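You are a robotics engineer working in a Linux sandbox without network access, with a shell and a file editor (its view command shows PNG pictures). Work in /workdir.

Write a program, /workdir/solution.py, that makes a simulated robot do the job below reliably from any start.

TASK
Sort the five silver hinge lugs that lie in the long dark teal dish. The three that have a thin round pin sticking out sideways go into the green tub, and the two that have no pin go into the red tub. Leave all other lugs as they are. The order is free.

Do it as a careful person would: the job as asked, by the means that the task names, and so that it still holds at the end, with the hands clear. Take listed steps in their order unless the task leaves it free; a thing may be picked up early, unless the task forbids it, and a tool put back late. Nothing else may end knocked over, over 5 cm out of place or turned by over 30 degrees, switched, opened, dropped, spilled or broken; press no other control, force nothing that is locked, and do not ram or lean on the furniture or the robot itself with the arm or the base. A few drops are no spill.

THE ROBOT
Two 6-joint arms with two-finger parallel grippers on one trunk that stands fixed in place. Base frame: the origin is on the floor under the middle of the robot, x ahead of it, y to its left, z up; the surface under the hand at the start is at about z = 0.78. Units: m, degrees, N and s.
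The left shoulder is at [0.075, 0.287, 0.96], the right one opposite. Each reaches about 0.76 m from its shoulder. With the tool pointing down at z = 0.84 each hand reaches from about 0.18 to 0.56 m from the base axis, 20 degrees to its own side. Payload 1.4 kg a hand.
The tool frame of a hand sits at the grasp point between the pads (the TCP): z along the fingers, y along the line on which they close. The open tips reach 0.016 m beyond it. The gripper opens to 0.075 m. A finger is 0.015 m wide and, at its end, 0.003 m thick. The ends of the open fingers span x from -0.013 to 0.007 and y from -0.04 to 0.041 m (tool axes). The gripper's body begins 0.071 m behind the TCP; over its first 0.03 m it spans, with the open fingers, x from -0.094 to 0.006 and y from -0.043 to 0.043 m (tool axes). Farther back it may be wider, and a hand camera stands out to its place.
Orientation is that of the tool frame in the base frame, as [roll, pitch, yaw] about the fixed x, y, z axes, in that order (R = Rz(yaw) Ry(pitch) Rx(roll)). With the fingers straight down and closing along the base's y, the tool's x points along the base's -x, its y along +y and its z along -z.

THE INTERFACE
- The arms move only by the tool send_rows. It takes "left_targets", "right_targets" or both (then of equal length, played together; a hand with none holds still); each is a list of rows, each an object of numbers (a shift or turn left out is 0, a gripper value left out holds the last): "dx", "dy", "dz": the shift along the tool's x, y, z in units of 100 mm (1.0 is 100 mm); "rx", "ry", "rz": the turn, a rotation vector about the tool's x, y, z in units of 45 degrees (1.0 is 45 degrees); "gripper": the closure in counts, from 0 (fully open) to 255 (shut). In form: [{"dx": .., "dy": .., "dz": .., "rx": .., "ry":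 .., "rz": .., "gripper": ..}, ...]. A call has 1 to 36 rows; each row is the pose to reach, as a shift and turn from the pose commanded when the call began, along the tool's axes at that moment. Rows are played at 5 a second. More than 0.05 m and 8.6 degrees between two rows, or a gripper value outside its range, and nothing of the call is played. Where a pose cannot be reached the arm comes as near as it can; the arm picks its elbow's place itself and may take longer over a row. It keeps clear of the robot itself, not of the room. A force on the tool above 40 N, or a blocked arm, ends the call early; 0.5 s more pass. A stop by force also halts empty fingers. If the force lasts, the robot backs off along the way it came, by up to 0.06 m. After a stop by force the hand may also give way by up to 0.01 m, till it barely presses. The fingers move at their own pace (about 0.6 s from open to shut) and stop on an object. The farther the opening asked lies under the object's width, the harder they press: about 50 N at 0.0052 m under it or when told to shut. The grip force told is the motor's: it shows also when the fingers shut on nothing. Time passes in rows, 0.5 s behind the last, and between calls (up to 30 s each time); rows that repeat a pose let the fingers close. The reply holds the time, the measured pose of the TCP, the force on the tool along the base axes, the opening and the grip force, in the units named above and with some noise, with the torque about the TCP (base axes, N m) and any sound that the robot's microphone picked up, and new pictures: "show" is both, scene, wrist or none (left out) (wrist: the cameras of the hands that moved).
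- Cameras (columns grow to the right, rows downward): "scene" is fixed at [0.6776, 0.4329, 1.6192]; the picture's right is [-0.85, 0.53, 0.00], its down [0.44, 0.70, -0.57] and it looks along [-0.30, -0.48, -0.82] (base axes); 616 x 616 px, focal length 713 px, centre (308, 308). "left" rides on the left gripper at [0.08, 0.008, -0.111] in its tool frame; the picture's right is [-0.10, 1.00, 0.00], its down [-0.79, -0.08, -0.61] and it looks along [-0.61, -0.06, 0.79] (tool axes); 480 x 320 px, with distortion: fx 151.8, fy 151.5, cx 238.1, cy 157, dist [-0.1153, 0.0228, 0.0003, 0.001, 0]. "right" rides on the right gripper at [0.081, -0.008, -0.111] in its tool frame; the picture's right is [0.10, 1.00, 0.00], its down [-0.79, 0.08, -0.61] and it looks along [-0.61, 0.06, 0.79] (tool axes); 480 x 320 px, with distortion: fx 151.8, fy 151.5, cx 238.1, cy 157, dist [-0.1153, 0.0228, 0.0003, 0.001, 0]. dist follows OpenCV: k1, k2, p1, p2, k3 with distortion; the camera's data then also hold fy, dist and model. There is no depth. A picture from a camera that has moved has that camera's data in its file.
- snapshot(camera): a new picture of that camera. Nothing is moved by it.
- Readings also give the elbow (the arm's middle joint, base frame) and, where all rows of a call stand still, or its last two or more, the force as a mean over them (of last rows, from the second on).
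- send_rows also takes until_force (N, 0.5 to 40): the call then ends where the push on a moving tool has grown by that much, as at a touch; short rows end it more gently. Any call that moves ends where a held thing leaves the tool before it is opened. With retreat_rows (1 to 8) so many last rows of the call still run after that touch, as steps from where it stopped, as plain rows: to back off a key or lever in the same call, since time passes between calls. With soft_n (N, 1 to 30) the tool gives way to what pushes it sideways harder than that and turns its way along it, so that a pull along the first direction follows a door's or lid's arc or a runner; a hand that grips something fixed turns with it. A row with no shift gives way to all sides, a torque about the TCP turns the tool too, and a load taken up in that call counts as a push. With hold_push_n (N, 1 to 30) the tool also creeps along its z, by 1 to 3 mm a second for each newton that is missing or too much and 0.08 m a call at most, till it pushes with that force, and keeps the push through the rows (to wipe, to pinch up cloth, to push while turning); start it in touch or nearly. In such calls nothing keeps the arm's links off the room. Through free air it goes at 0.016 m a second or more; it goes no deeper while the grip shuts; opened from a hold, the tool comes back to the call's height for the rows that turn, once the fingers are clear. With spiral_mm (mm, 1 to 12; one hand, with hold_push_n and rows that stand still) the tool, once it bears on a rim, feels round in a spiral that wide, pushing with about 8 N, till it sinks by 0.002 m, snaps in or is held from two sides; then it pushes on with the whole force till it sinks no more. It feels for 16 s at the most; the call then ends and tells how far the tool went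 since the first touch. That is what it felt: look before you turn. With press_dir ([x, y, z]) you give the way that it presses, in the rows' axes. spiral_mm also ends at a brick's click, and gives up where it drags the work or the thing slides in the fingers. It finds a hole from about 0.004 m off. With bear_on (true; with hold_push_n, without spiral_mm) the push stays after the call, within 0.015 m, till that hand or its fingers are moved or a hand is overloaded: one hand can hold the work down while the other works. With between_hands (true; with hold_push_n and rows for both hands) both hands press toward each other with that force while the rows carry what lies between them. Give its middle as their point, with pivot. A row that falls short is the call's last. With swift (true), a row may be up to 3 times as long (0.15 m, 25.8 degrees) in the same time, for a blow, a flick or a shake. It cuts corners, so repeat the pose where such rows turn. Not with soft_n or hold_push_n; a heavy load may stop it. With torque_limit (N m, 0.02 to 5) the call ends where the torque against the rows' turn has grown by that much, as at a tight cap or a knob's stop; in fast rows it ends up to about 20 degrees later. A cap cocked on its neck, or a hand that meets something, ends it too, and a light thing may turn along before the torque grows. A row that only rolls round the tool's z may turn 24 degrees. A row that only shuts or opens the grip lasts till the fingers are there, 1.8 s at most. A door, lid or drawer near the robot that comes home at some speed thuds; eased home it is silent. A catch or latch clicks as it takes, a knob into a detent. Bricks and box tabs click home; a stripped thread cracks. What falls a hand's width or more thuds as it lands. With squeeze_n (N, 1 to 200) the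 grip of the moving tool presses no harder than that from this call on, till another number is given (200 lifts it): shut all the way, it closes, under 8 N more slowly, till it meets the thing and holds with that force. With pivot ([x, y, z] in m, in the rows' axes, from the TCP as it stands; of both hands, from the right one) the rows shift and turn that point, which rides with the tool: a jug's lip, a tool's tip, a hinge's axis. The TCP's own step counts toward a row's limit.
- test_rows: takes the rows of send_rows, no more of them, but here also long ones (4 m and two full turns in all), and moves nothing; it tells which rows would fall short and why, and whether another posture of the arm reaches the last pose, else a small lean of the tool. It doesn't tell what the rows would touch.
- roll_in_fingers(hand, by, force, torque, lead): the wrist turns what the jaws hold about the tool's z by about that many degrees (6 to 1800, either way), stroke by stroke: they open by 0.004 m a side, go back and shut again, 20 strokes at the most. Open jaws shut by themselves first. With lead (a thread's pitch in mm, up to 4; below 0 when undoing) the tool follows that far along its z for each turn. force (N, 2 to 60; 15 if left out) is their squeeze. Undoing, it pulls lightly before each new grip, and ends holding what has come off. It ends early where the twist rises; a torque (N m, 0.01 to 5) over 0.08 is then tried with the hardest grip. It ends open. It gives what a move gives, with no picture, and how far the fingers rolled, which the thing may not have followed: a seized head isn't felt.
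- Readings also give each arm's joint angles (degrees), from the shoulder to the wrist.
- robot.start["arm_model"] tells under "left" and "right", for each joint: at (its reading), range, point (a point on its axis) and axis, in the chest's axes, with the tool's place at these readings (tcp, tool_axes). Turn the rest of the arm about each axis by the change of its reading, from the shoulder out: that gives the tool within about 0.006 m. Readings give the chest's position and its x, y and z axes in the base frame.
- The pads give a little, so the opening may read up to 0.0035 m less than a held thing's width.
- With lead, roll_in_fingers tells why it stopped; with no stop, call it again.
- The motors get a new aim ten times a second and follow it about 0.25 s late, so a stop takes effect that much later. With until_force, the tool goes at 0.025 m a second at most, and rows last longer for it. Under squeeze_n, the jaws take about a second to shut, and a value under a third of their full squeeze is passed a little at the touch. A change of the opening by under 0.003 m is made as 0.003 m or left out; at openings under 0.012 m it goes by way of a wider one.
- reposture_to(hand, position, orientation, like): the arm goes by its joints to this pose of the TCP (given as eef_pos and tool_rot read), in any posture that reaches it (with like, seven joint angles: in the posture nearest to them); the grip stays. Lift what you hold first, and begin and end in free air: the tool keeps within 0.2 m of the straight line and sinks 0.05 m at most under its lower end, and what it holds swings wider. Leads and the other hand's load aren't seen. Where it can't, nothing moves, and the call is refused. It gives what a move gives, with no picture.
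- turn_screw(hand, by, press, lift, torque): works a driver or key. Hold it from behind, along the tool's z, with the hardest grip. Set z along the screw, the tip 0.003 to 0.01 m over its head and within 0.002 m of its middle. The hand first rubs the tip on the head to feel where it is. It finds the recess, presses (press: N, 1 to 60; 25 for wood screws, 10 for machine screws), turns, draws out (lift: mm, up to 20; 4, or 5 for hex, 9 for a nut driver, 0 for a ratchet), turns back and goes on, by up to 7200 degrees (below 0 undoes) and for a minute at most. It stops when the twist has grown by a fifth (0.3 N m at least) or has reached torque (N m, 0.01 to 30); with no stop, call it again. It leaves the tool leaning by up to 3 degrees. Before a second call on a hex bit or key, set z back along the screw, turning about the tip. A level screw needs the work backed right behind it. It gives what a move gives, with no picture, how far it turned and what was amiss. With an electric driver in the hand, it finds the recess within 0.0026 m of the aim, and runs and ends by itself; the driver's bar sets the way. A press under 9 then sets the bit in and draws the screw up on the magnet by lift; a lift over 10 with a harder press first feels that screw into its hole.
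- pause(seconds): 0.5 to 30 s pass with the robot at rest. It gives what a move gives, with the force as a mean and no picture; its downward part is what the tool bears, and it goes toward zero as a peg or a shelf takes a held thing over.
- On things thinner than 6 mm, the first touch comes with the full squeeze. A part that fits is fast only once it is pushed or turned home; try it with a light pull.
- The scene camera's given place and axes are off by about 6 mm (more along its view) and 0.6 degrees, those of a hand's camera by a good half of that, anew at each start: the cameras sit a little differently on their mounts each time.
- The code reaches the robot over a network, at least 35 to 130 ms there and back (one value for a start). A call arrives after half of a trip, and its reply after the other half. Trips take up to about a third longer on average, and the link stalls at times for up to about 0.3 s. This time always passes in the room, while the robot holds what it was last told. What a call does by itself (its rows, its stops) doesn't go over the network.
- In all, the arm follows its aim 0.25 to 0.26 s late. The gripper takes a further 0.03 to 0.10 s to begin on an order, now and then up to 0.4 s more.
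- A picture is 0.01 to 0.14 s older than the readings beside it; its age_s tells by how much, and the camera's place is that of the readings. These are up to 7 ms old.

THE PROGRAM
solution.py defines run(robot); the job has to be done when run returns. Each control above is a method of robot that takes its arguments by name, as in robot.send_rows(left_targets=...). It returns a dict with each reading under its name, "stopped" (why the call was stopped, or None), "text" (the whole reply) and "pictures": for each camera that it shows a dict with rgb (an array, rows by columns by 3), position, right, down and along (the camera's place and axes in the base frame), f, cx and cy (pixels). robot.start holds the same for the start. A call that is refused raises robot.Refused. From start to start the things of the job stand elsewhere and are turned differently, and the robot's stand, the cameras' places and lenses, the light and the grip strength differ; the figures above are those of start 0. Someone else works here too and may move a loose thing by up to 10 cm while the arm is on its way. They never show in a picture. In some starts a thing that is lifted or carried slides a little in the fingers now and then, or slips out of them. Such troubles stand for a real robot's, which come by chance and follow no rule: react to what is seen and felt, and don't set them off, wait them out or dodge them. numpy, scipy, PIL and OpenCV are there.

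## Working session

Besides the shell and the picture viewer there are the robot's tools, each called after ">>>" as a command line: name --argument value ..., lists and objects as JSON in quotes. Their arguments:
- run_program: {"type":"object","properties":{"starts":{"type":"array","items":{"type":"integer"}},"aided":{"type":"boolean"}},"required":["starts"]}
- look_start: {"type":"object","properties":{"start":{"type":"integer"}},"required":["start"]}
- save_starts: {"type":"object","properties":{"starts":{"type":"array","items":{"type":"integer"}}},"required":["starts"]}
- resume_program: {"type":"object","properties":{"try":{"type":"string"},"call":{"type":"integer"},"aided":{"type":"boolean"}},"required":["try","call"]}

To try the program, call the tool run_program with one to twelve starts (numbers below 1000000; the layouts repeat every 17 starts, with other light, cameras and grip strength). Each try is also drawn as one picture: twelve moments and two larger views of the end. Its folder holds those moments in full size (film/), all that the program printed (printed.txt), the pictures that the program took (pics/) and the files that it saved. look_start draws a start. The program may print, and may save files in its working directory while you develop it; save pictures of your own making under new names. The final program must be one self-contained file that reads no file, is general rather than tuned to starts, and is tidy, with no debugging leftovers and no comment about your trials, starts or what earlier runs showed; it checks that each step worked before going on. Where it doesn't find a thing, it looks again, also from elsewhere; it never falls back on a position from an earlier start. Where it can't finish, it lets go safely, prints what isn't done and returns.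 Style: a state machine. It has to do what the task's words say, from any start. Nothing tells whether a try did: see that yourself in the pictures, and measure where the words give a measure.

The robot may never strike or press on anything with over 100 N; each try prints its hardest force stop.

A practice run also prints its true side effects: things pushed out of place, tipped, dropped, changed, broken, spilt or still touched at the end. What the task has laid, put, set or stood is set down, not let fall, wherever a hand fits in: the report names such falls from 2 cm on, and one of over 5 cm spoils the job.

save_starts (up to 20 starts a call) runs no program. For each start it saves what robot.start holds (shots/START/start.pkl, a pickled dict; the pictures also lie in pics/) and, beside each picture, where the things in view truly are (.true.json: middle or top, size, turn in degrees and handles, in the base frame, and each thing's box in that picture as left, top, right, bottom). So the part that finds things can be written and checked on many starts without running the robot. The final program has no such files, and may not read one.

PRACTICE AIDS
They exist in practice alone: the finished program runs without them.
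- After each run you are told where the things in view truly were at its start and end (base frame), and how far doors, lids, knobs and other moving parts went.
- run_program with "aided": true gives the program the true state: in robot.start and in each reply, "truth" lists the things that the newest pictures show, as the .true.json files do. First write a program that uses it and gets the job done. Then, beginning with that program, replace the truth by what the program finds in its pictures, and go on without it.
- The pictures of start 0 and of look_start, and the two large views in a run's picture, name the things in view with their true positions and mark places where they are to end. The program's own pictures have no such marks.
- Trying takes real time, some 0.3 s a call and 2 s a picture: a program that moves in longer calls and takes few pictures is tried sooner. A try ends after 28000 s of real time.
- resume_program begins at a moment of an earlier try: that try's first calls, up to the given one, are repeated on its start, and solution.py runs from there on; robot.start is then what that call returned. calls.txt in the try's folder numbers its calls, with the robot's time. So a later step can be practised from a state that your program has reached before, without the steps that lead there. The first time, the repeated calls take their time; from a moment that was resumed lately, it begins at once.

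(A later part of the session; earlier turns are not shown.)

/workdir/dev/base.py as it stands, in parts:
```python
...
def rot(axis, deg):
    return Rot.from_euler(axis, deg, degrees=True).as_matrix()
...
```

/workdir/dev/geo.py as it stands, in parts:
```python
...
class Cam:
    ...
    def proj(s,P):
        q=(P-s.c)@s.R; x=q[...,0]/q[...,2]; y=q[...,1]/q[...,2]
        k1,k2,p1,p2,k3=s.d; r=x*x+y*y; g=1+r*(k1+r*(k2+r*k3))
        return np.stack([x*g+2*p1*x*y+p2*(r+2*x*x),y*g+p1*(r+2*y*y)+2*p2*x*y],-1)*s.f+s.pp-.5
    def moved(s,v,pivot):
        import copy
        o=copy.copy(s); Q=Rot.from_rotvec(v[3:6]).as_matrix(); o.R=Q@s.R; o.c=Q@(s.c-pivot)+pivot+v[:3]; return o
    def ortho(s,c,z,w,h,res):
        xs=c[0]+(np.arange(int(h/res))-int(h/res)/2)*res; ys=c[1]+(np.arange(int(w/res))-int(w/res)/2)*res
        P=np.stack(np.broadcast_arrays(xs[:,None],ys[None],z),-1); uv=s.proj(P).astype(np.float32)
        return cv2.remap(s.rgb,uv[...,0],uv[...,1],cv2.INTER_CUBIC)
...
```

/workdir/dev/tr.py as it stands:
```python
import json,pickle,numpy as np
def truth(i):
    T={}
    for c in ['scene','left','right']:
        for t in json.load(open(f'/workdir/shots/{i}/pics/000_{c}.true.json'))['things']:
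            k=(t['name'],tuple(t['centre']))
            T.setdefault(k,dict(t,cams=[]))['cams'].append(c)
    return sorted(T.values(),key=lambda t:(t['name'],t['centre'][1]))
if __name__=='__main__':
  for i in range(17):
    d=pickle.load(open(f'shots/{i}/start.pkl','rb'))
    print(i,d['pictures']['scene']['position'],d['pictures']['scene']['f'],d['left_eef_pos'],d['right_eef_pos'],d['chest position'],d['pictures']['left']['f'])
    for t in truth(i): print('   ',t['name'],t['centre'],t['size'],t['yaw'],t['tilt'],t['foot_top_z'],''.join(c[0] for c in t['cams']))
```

View /workdir/dev/z.png

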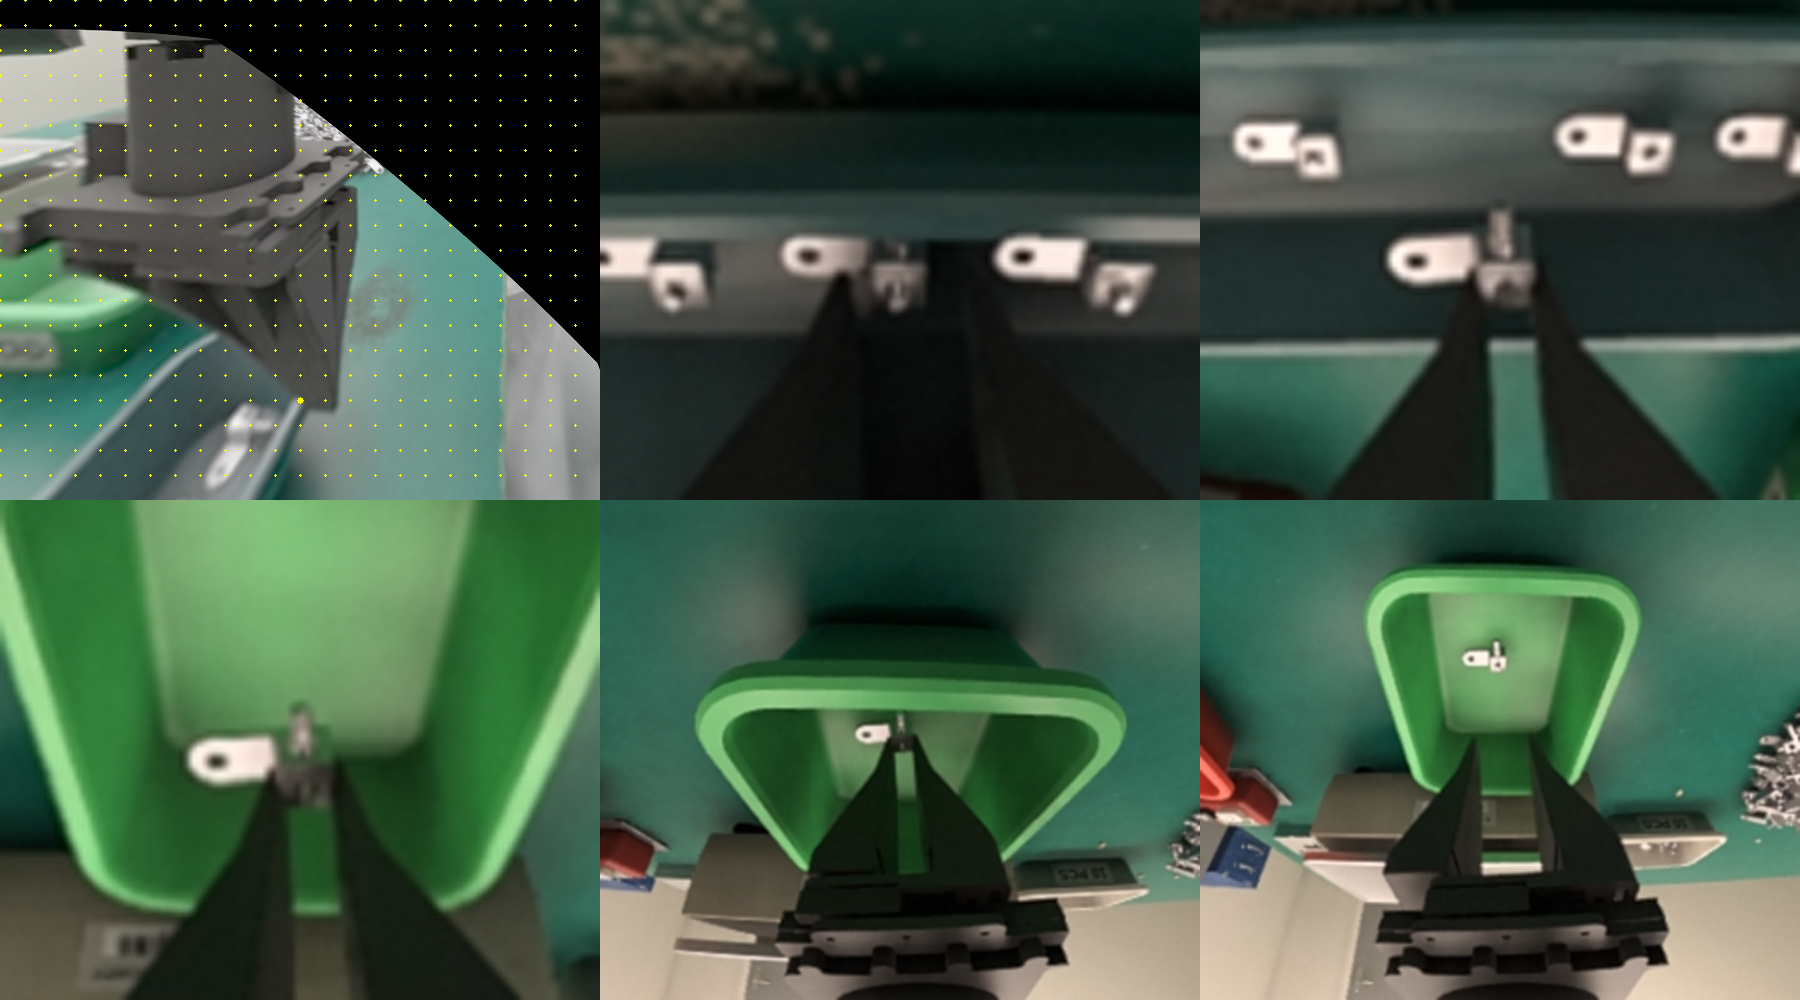

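```bash
cd /workdir; cat > dev/t.py <<'E'
import sys; sys.path.insert(0,'dev')
from geo import *
from tr import truth
rows=[];A=[]
for i in range(17):
    d=pickle.load(open(f'shots/{i}/start.pkl','rb'))
    for h in ('left','right'):
        cam=Cam(d['pictures'][h]); p=np.array(d[h+'_eef_pos']); R=rot('xyz',d[h+'_tool_rot'])
        if i<4: print(i,h,R.T@(cam.c-p),(R.T@cam.R)[:,2],cam.f,cam.pp,cam.d,d[h+'_width'])
        ys=np.arange(-.075,.075,.00025); zs=np.arange(.03,-.07,-.00025)
        P=np.stack(np.broadcast_arrays(.007,ys[None],zs[:,None]),-1)@R.T+p; uv=cam.proj(P).astype(np.float32)
        o=cv2.remap(cam.rgb,uv[...,0],uv[...,1],cv2.INTER_CUBIC); o=(255*(o/255.)**.7).astype(np.uint8)[:400,:600].copy()
        for s in (-1,1): cv2.circle(o,(300+s*150,56),3,(255,255,0),-1)
        if i in (0,1,2): A.append(o)
    if i in (0,3,8):
        cam=Cam(d['pictures']['scene']); c=[t for t in truth(i) if 'dish' in t['name']][0]['centre']
        rows.append(cam.ortho([c[0]+.1,c[1]],.835,.51,.34,.00085)[:400,:600])
cv2.imwrite('dev/z.png',np.vstack([np.hstack(A[0::2]),np.hstack(A[1::2]),np.hstack(rows)])[...,::-1])
E
python3 dev/t.py
```

```text
0 left [ 0.0797  0.009  -0.1111] [-0.6094 -0.0613  0.7905] [151.8 151.5] [238.1 157. ] [-0.1153  0.0228  0.0003  0.001   0.    ] 0.0751
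0 right [ 0.0793 -0.0099 -0.1109] [-0.61    0.0594  0.7902] [151.8 151.5] [238.1 157. ] [-0.1153  0.0228  0.0003  0.001   0.    ] 0.0751
1 left [ 0.0818  0.0083 -0.1108] [-0.6099 -0.0587  0.7903] [151.8 151.5] [238.1 157. ] [-0.1153  0.0228  0.0003  0.001   0.    ] 0.0749
1 right [ 0.0799 -0.0061 -0.11  ] [-0.6098  0.059   0.7904] [151.8 151.5] [238.1 157. ] [-0.1153  0.0228  0.0003  0.001   0.    ] 0.0749
2 left [ 0.0806  0.0067 -0.1111] [-0.6096 -0.0581  0.7905] [151.8 151.5] [238.1 157. ] [-0.1153  0.0228  0.0003  0.001   0.    ] 0.0749
2 right [ 0.082  -0.007  -0.1109] [-0.6097  0.0609  0.7903] [151.8 151.5] [238.1 157. ] [-0.1153  0.0228  0.0003  0.001   0.    ] 0.0749
3 left [ 0.0798  0.0071 -0.111 ] [-0.6089 -0.0597  0.791 ] [151.8 151.5] [238.1 157. ] [-0.1153  0.0228  0.0003  0.001   0.    ] 0.0749
3 right [ 0.0819 -0.0084 -0.1112] [-0.6088  0.0592  0.7911] [151.8 151.5] [238.1 157. ] [-0.1153  0.0228  0.0003  0.001   0.    ] 0.0749
```

View /workdir/dev/z.png

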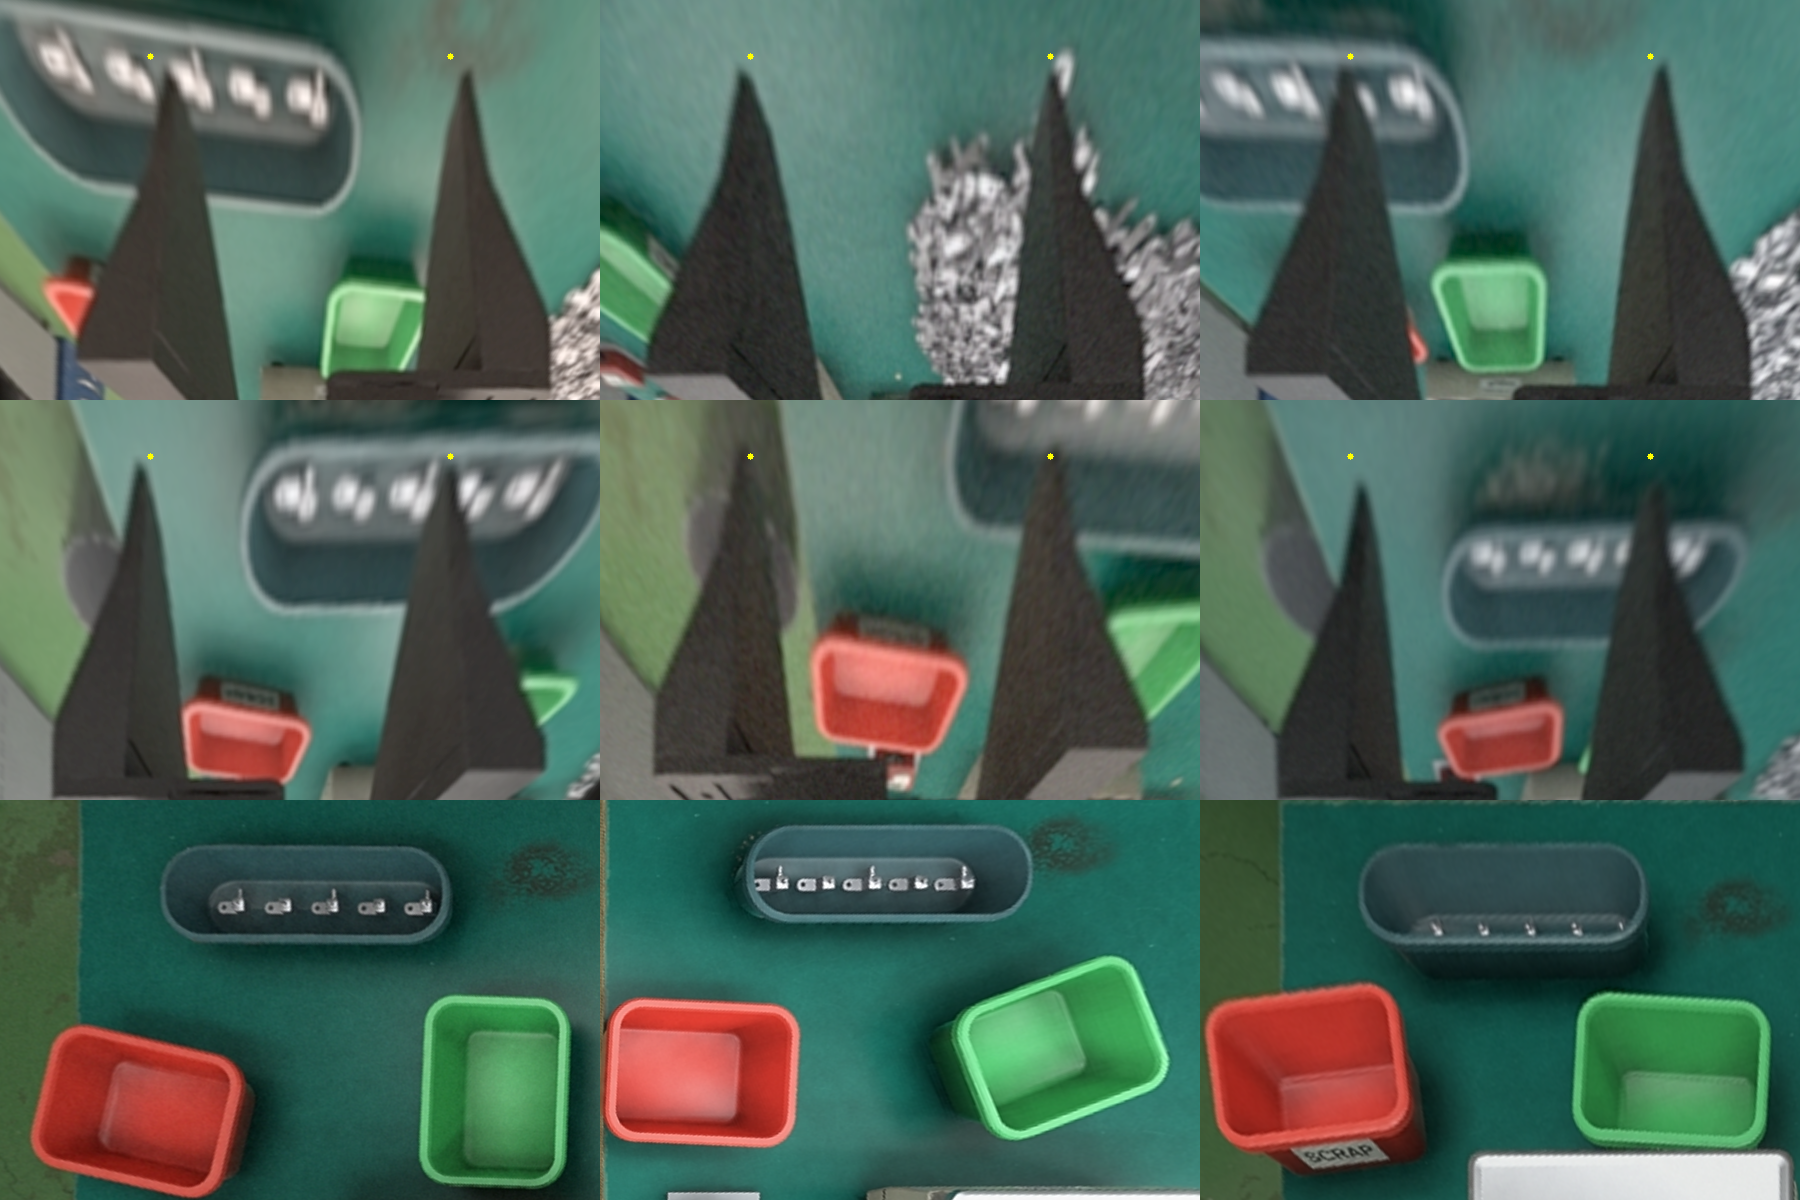

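```bash
cd /workdir; cat > dev/fing.py <<'E'
import sys; sys.path.insert(0,'dev')
from geo import *
D=[]
def add(d,h,name):
    cam=Cam(d['pictures'][h]); p=np.array(d[h+'_eef_pos']); R=rot('xyz',d[h+'_tool_rot'])
    cam.c=R.T@(cam.c-p); cam.R=R.T@cam.R; D.append((cam,d[h+'_width'],name,h))
for i in range(17):
    d=pickle.load(open(f'shots/{i}/start.pkl','rb'))
    for h in ('left','right'): add(d,h,i)
n0=len(D)
L=pickle.load(open('runs/002_start0/log.pkl','rb'))
for i in (2,3,13,24,25): add(L[i][2],'left',f'r{i}')
ZS=np.array([.0135,.008,0,-.008,-.016,-.024,-.032,-.040,-.046,-.052,-.057])
sh0=np.r_[np.interp(-ZS,[-.014,.011,.044,.05,.06],[.002,.0065,.021,.0235,.0235]),-.008,1.05,.0145]
def outline(sh,w):
    P=[];N=[]
    for s in (-1,1):
        z=ZS; t=sh[:len(ZS)]; P.append(np.c_[0*z+.007,s*(w/2+t),z]); N.append(np.tile([0,s,0.],(len(z),1)))
        z=np.linspace(.008,-.03,8); P.append(np.c_[sh[-3]+sh[-2]*(z-.016),0*z+s*w/2,z]); N.append(np.tile([0,-s,0.],(len(z),1)))
        P.append([[.007,s*(w/2+.001),sh[-1]]]); N.append([[0,0,1.]])
    return np.vstack(P),np.vstack(N)
def edges(cam,v,sh,w,rng):
    P,N=outline(sh,w); cm=cam.moved(v,cam.c); uv=cm.proj(P); n=cm.proj(P+1e-4*N)-uv; n/=np.linalg.norm(n,axis=1)[:,None]
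    o=np.arange(-rng-1,rng+1.01,.25); S=(uv[:,None]+o[None,:,None]*n[:,None]).astype(np.float32)
    I=cv2.remap(cv2.GaussianBlur(cam.rgb.astype(np.float32),(0,0),.6),S[...,0],S[...,1],cv2.INTER_CUBIC).max(2)
    g=(I[:,8:]-I[:,:-8]); g2=g/(np.maximum.accumulate(np.minimum.accumulate(I,1),1)[:,:-8]+10); k=g2.argmax(1)
    return uv+o[4:-4][k][:,None]*n,n,(g.max(1)>8)&(k>0)&(k<g.shape[1]-1)
sh=sh0.copy(); V=np.zeros((len(D),6))
for rng in (8,5,3,2,2,2,2,2):
    E=[edges(c,v,sh,w,rng) for (c,w,_,_),v in zip(D,V)]
    def res(i,v,sh):
        c,w,_,_=D[i]; t,n,ok=E[i]; return ((c.moved(v,c.c).proj(outline(sh,w)[0])-t)*n).sum(1)[ok]
    for i in range(len(D)):
        V[i]=least_squares(lambda v:np.r_[res(i,v,sh),v[:3]/.003*.2,v[3:]/.005*.3],V[i],loss='soft_l1',f_scale=.3,x_scale=.003).x
    if rng<4:
        V[:,:3]-=V[:n0,:3].mean(0); V[:,3:]-=V[:n0,3:].mean(0)
        sh=least_squares(lambda s:np.concatenate([res(i,V[i],s) for i in range(n0)]),sh,loss='soft_l1',f_scale=.3,x_scale=np.r_[[.001]*12,.1,.001]).x
print(np.c_[ZS,sh[:11]].T*1e3,sh[11:])
for i,(c,w,n,h) in enumerate(D):
    if i<8 or i>=n0: print(n,h,w,np.round(V[i,:3]*1e3,1),np.round(np.degrees(V[i,3:]),2),np.round((c.c+V[i,:3])*1e3,1),round(np.median(np.abs(res(i,V[i],sh))),2),E[i][2].mean())
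print(V[:n0].std(0))
L=pickle.load(open('runs/003_start0/log.pkl','rb')); print(L[3][2]['text'][-420:]); print([k for k in L[3][2]])
E
python3 dev/fing.py; cat > dev/t.py <<'E'
import sys; sys.path.insert(0,'dev')
from geo import *
L=pickle.load(open('runs/003_start0/log.pkl','rb'))
r=L[32][2]; cam=Cam(r['pictures']['left']).moved(np.r_[-.004,-.001,.001,np.radians([-1.5,0,5])],np.array(r['left_eef_pos']))
out=[cam.ortho([.563,.168],z,.18,.18,.0003)[:600,:600] for z in (.835,.784)]
r=L[5][2]; cam=Cam(r['pictures']['left']).moved(np.r_[-.0043,0,.002,np.radians([-1,-1.1,5.1])],np.array(r['left_eef_pos']))
out.append(np.vstack([cam.ortho([.39,.05],z,.18,.09,.0003)[:300,:600] for z in (.825,.784)]))
o=np.hstack(out).copy()
for x in np.arange(0,1800,100/3):
    for z in np.arange(0,600,100/3): cv2.circle(o,(round(x),round(z)),1,(255,255,0),-1)
cv2.imwrite('dev/z.png',o[...,::-1])
E
python3 dev/t.py
```

```text
[[ 13.5      8.       0.      -8.     -16.     -24.     -32.     -40.     -46.     -52.     -57.    ]
 [  3.9917   4.9864   6.5108   8.034   11.0741  14.8788  18.497   21.8017  24.2921  25.7205  25.3795]] [-0.0081  0.6664  0.0175]
0 left 0.0751 [ 0.1 -3.8 -3.4] [-0.03 -0.    0.26] [  79.8    5.2 -114.5] 0.14 0.5
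0 right 0.0751 [-0.7  0.9  3.5] [ 0.17  0.13 -0.29] [  78.6   -9.  -107.5] 0.33 0.85
1 left 0.0749 [ 5.7  3.9 -3.3] [-0.06 -0.03  0.07] [  87.5   12.2 -114.2] 0.14 0.3
1 right 0.0749 [-4.3  1.8 -4.7] [ 0.42 -0.03  0.19] [  75.6   -4.3 -114.7] 0.09 0.475
2 left 0.0749 [-9.2 -2.  -0.5] [-0.39 -0.12 -0.1 ] [  71.4    4.8 -111.6] 0.39 0.55
2 right 0.0749 [-2.1 -2.2 -5.1] [0.06 0.01 0.02] [  79.9   -9.2 -116.1] 0.2 0.425
3 left 0.0749 [ 0.2 -1.5  1.2] [ 0.1  -0.26  0.28] [  79.9    5.6 -109.8] 0.13 0.925
3 right 0.0749 [-6.   3.8  0.5] [-0.08 -0.02  0.36] [  75.9   -4.6 -110.6] 0.17 0.25
r2 left 0.0751 [ 2.7 -3.1 -0.2] [0.32 0.22 0.26] [  82.2    5.7 -111.4] 0.2 0.75
r3 left 0.0296 [ 1.2  1.3 -5.2] [ 2.48 -0.07  0.12] [  80.9   10.2 -116.1] 0.36 0.4
r13 left 0.0751 [12.8 -6.9 -4.4] [-0.11 -0.22  0.11] [  92.4    1.9 -115.2] 0.27 0.475
r24 left 0.0 [ 7.8 -2.5 -9. ] [0.36 0.06 0.04] [  87.5    6.2 -119.5] 0.74 0.525
r25 left 0.03 [ 2.2 -4.8  1.4] [-0.3  -0.03 -0.11] [  81.9    4.  -109. ] 0.42 0.325
[0.0048 0.0028 0.0056 0.006  0.0077 0.0093]
er_force: 35.4
right_joint angles: [32.9, 24.0, 0.0, 93.1, 63.0, 90.0, 32.9]
right_elbow: [0.167, -0.2311, 1.2011]
right hand out of reach, approached as far as the arm can: row 1 (row 1: the arm would meet the other arm; short by 0.011 m and 0.0 degrees)
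right joints allow a turn about the tool's z of: [80.0, 0.0]
chest position: [0.0001, -0.0001, 0.96]
chest axes: [[1.0, 0.0, 0.0], [0.0, 1.0, 0.0], [0.0, 0.0, 1.0]]
['stopped', 'text', 'time', 'left_eef_pos', 'left_tool_rot', 'left_wrist_force', 'left_ft_torque', 'left_width', 'left_finger_force', 'left_joint angles', 'left_elbow', 'right_eef_pos', 'right_tool_rot', 'right_wrist_force', 'right_ft_torque', 'right_width', 'right_finger_force', 'right_joint angles', 'right_elbow', 'right hand out of reach, approached as far as the arm can', "right joints allow a turn about the tool's z of", 'chest position', 'chest axes', 'truth', 'pictures']
```

View /workdir/dev/z.png

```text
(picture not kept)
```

```bash
cd /workdir; cat > dev/fing.py <<'E'
import sys; sys.path.insert(0,'dev')
from geo import *
D=[]
def add(d,h,name):
    cam=Cam(d['pictures'][h]); p=np.array(d[h+'_eef_pos']); R=rot('xyz',d[h+'_tool_rot'])
    cam.c=R.T@(cam.c-p); cam.R=R.T@cam.R; D.append((cam,d[h+'_width'],name,h))
    cam.g=np.log(cv2.GaussianBlur(cam.rgb.astype(np.float32),(0,0),.7).max(2)+12)
for i in range(17):
    d=pickle.load(open(f'shots/{i}/start.pkl','rb'))
    for h in ('left','right'): add(d,h,i)
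n0=len(D)
L=pickle.load(open('runs/002_start0/log.pkl','rb'))
for i in (2,3,13,24,25): add(L[i][2],'left',f'r{i}')
ZS=np.array([.011,.005,-.001,-.008,-.016,-.024,-.032,-.040,-.046,-.052,-.057])
sh0=np.r_[np.interp(-ZS,[-.014,.011,.044,.05,.06],[.002,.0065,.021,.0235,.0235]),-.006,.75,.0145]
def outline(sh,w):
    P=[];N=[]
    for s in (-1,1):
        z=ZS; t=sh[:len(ZS)]; P.append(np.c_[0*z+.007,s*(w/2+t),z]); N.append(np.c_[0*z,0*z+s,-np.gradient(t,z)*2])
        z=np.linspace(.011,-.025,8); P.append(np.c_[sh[-3]+sh[-2]*(z-.016),0*z+s*w/2,z]); N.append(np.tile([0,-s,0.],(len(z),1)))
        P.append([[.007,s*(w/2+.001),sh[-1]]]*2); N.append([[0,0,1.]]*2)
    return np.vstack(P),np.vstack(N)
def normals(cm,P,N):
    uv=cm.proj(P); n=cm.proj(P+1e-4*N)-uv; n/=np.linalg.norm(n,axis=1)[:,None]
    for a,b in ((0,11),(11,19),(21,32),(32,40)):
        t=np.gradient(uv[a:b],axis=0); m=np.c_[t[:,1],-t[:,0]]; m/=np.linalg.norm(m,axis=1)[:,None]; n[a:b]=m*np.sign((m*n[a:b]).sum(1))[:,None]
    return uv,n
def smp(g,S): S=S.astype(np.float32); return cv2.remap(g,S[...,0],S[...,1],cv2.INTER_CUBIC)
def coarse(cam,sh,w):
    P,N=outline(sh,w); uv,n=normals(cam,P,N); a=np.arange(-8,8.1,1)*1e-3
    G=np.stack(np.meshgrid(a,a,a),-1).reshape(-1,3); U=cam.proj(P[None]-G[:,None])
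    s=np.clip(smp(cam.g,U+n)-smp(cam.g,U-n),0,.3).sum(1); return np.r_[G[s.argmax()],0,0,0]
def edges(cam,v,sh,w,rng):
    P,N=outline(sh,w); uv,n=normals(cam.moved(v,cam.c),P,N)
    o=np.arange(-rng-1,rng+1.01,.125); I=np.exp(smp(cam.g,uv[:,None]+o[None,:,None]*n[:,None]))
    g=(I[:,16:]-I[:,:-16]); k=g.argmax(1)
    return uv+o[8:-8][k][:,None]*n,n,(g.max(1)>6)&(k>0)&(k<g.shape[1]-1)
sh=sh0.copy()
for rep in range(3):
  V=np.array([coarse(c,sh,w) for c,w,_,_ in D])
  for rng in (3,2,2):
    E=[edges(c,v,sh,w,rng) for (c,w,_,_),v in zip(D,V)]
    def res(i,v,sh):
        c,w,_,_=D[i]; t,n,ok=E[i]; return ((c.moved(v,c.c).proj(outline(sh,w)[0])-t)*n).sum(1)[ok]
    for i in range(len(D)):
        V[i]=least_squares(lambda v:np.r_[res(i,v,sh),v[:3]/.003*.2,v[3:]/.004*.3],V[i],loss='soft_l1',f_scale=.3,x_scale=.003).x
    m=V[:n0].mean(0)
    sh=least_squares(lambda s:np.concatenate([res(i,V[i]-m,s) for i in range(n0)]),sh,loss='soft_l1',f_scale=.3,x_scale=np.r_[[.001]*12,.1,.001]).x
    V-=m
  print(m)
print(np.c_[ZS,sh[:11]].T*1e3,sh[11:])
out=[]
for i,(c,w,n,h) in enumerate(D):
    if i<8 or i>=n0: print(n,h,w,np.round(V[i,:3]*1e3,1),np.round(np.degrees(V[i,3:]),2),np.round((c.c+V[i,:3])*1e3,1),round(np.median(np.abs(res(i,V[i],sh))),2),E[i][2].mean().round(2))
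    if i in (1,n0+2,n0+3):
        im=cv2.resize(c.rgb[125:225,130:350],None,fx=4,fy=4,interpolation=cv2.INTER_CUBIC)
        for u in c.moved(V[i],c.c).proj(outline(sh,w)[0]): cv2.circle(im,(int((u[0]-130+.5)*4),int((u[1]-125+.5)*4)),1,(255,255,0),-1)
        out.append(im)
print(V[:n0].std(0),[e[2].mean().round(2).item() for e in E])
cv2.imwrite('dev/z.png',np.vstack(out)[...,::-1])
E
python3 dev/fing.py
```

```text
[-0.0001 -0.0005  0.     -0.0001  0.0005 -0.0001]
[-0.0001 -0.0005  0.0001 -0.0002  0.0006 -0.0003]
[-0.0001 -0.0005  0.0001 -0.0001  0.0006 -0.0003]
[[ 11.       5.      -1.      -8.     -16.     -24.     -32.     -40.     -46.     -52.     -57.    ]
 [  3.3161   4.3248   5.4628   6.7029   9.1308  12.4327  15.8373  19.1909  21.7142  23.781   24.3986]] [-0.0045  0.7019  0.0142]
0 left 0.0751 [ 2.3 -3.  -3.4] [0.2  0.38 0.15] [  82.     6.1 -114.5] 0.37 0.95
0 right 0.0751 [0.5 1.6 0.3] [-0.2  -0.13  0.19] [  79.8   -8.4 -110.7] 0.38 0.9
1 left 0.0749 [-1.6  0.9  1.3] [ 0.04  0.81 -0.  ] [  80.2    9.2 -109.5] 0.38 0.95
1 right 0.0749 [-0.6  1.  -3.2] [-0.01 -0.03 -0.01] [  79.4   -5.2 -113.2] 0.36 0.98
2 left 0.0749 [-2.1  1.1  3.5] [0.5  0.17 0.29] [  78.5    7.9 -107.6] 0.39 1.0
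2 right 0.0749 [ 3.9 -2.5 -0.8] [-0.14  0.02 -0.13] [  86.    -9.5 -111.7] 0.32 0.93
3 left 0.0749 [ 0.3 -1.1 -3.5] [ 0.27 -0.1   0.06] [  80.1    6.  -114.5] 0.44 0.9
3 right 0.0749 [-6.5  3.3  5.6] [-0.44  0.05 -0.33] [  75.3   -5.1 -105.6] 0.38 0.93
r2 left 0.0751 [ 3.2 -2.5 -3.3] [0.59 0.16 0.04] [  82.7    6.3 -114.5] 0.42 0.88
r3 left 0.0296 [ 1.9 -2.5 -1.3] [ 0.73  0.11 -0.  ] [  81.6    6.4 -112.1] 0.51 0.69
r13 left 0.0751 [ 2.9 -2.1 -3.8] [0.77 0.28 0.01] [  82.5    6.6 -114.7] 0.37 0.98
r24 left 0.0 [ 5.5 -3.  -4. ] [ 0.15 -0.28 -0.05] [  85.2    5.7 -114.5] 0.54 0.71
r25 left 0.03 [ 2.2 -3.  -2. ] [ 0.42  0.02 -0.06] [  82.     5.8 -112.4] 0.49 0.79
[0.0032 0.0026 0.0042 0.0052 0.0037 0.0054] [0.95, 0.9, 0.95, 0.98, 1.0, 0.93, 0.9, 0.93, 0.98, 0.95, 0.9, 0.95, 0.93, 0.95, 0.98, 0.9, 0.98, 0.95, 1.0, 0.98, 0.98, 0.76, 1.0, 0.98, 0.95, 0.93, 1.0, 0.98, 1.0, 0.93, 0.9, 0.93, 0.98, 0.95, 0.88, 0.69, 0.98, 0.71, 0.79]
```

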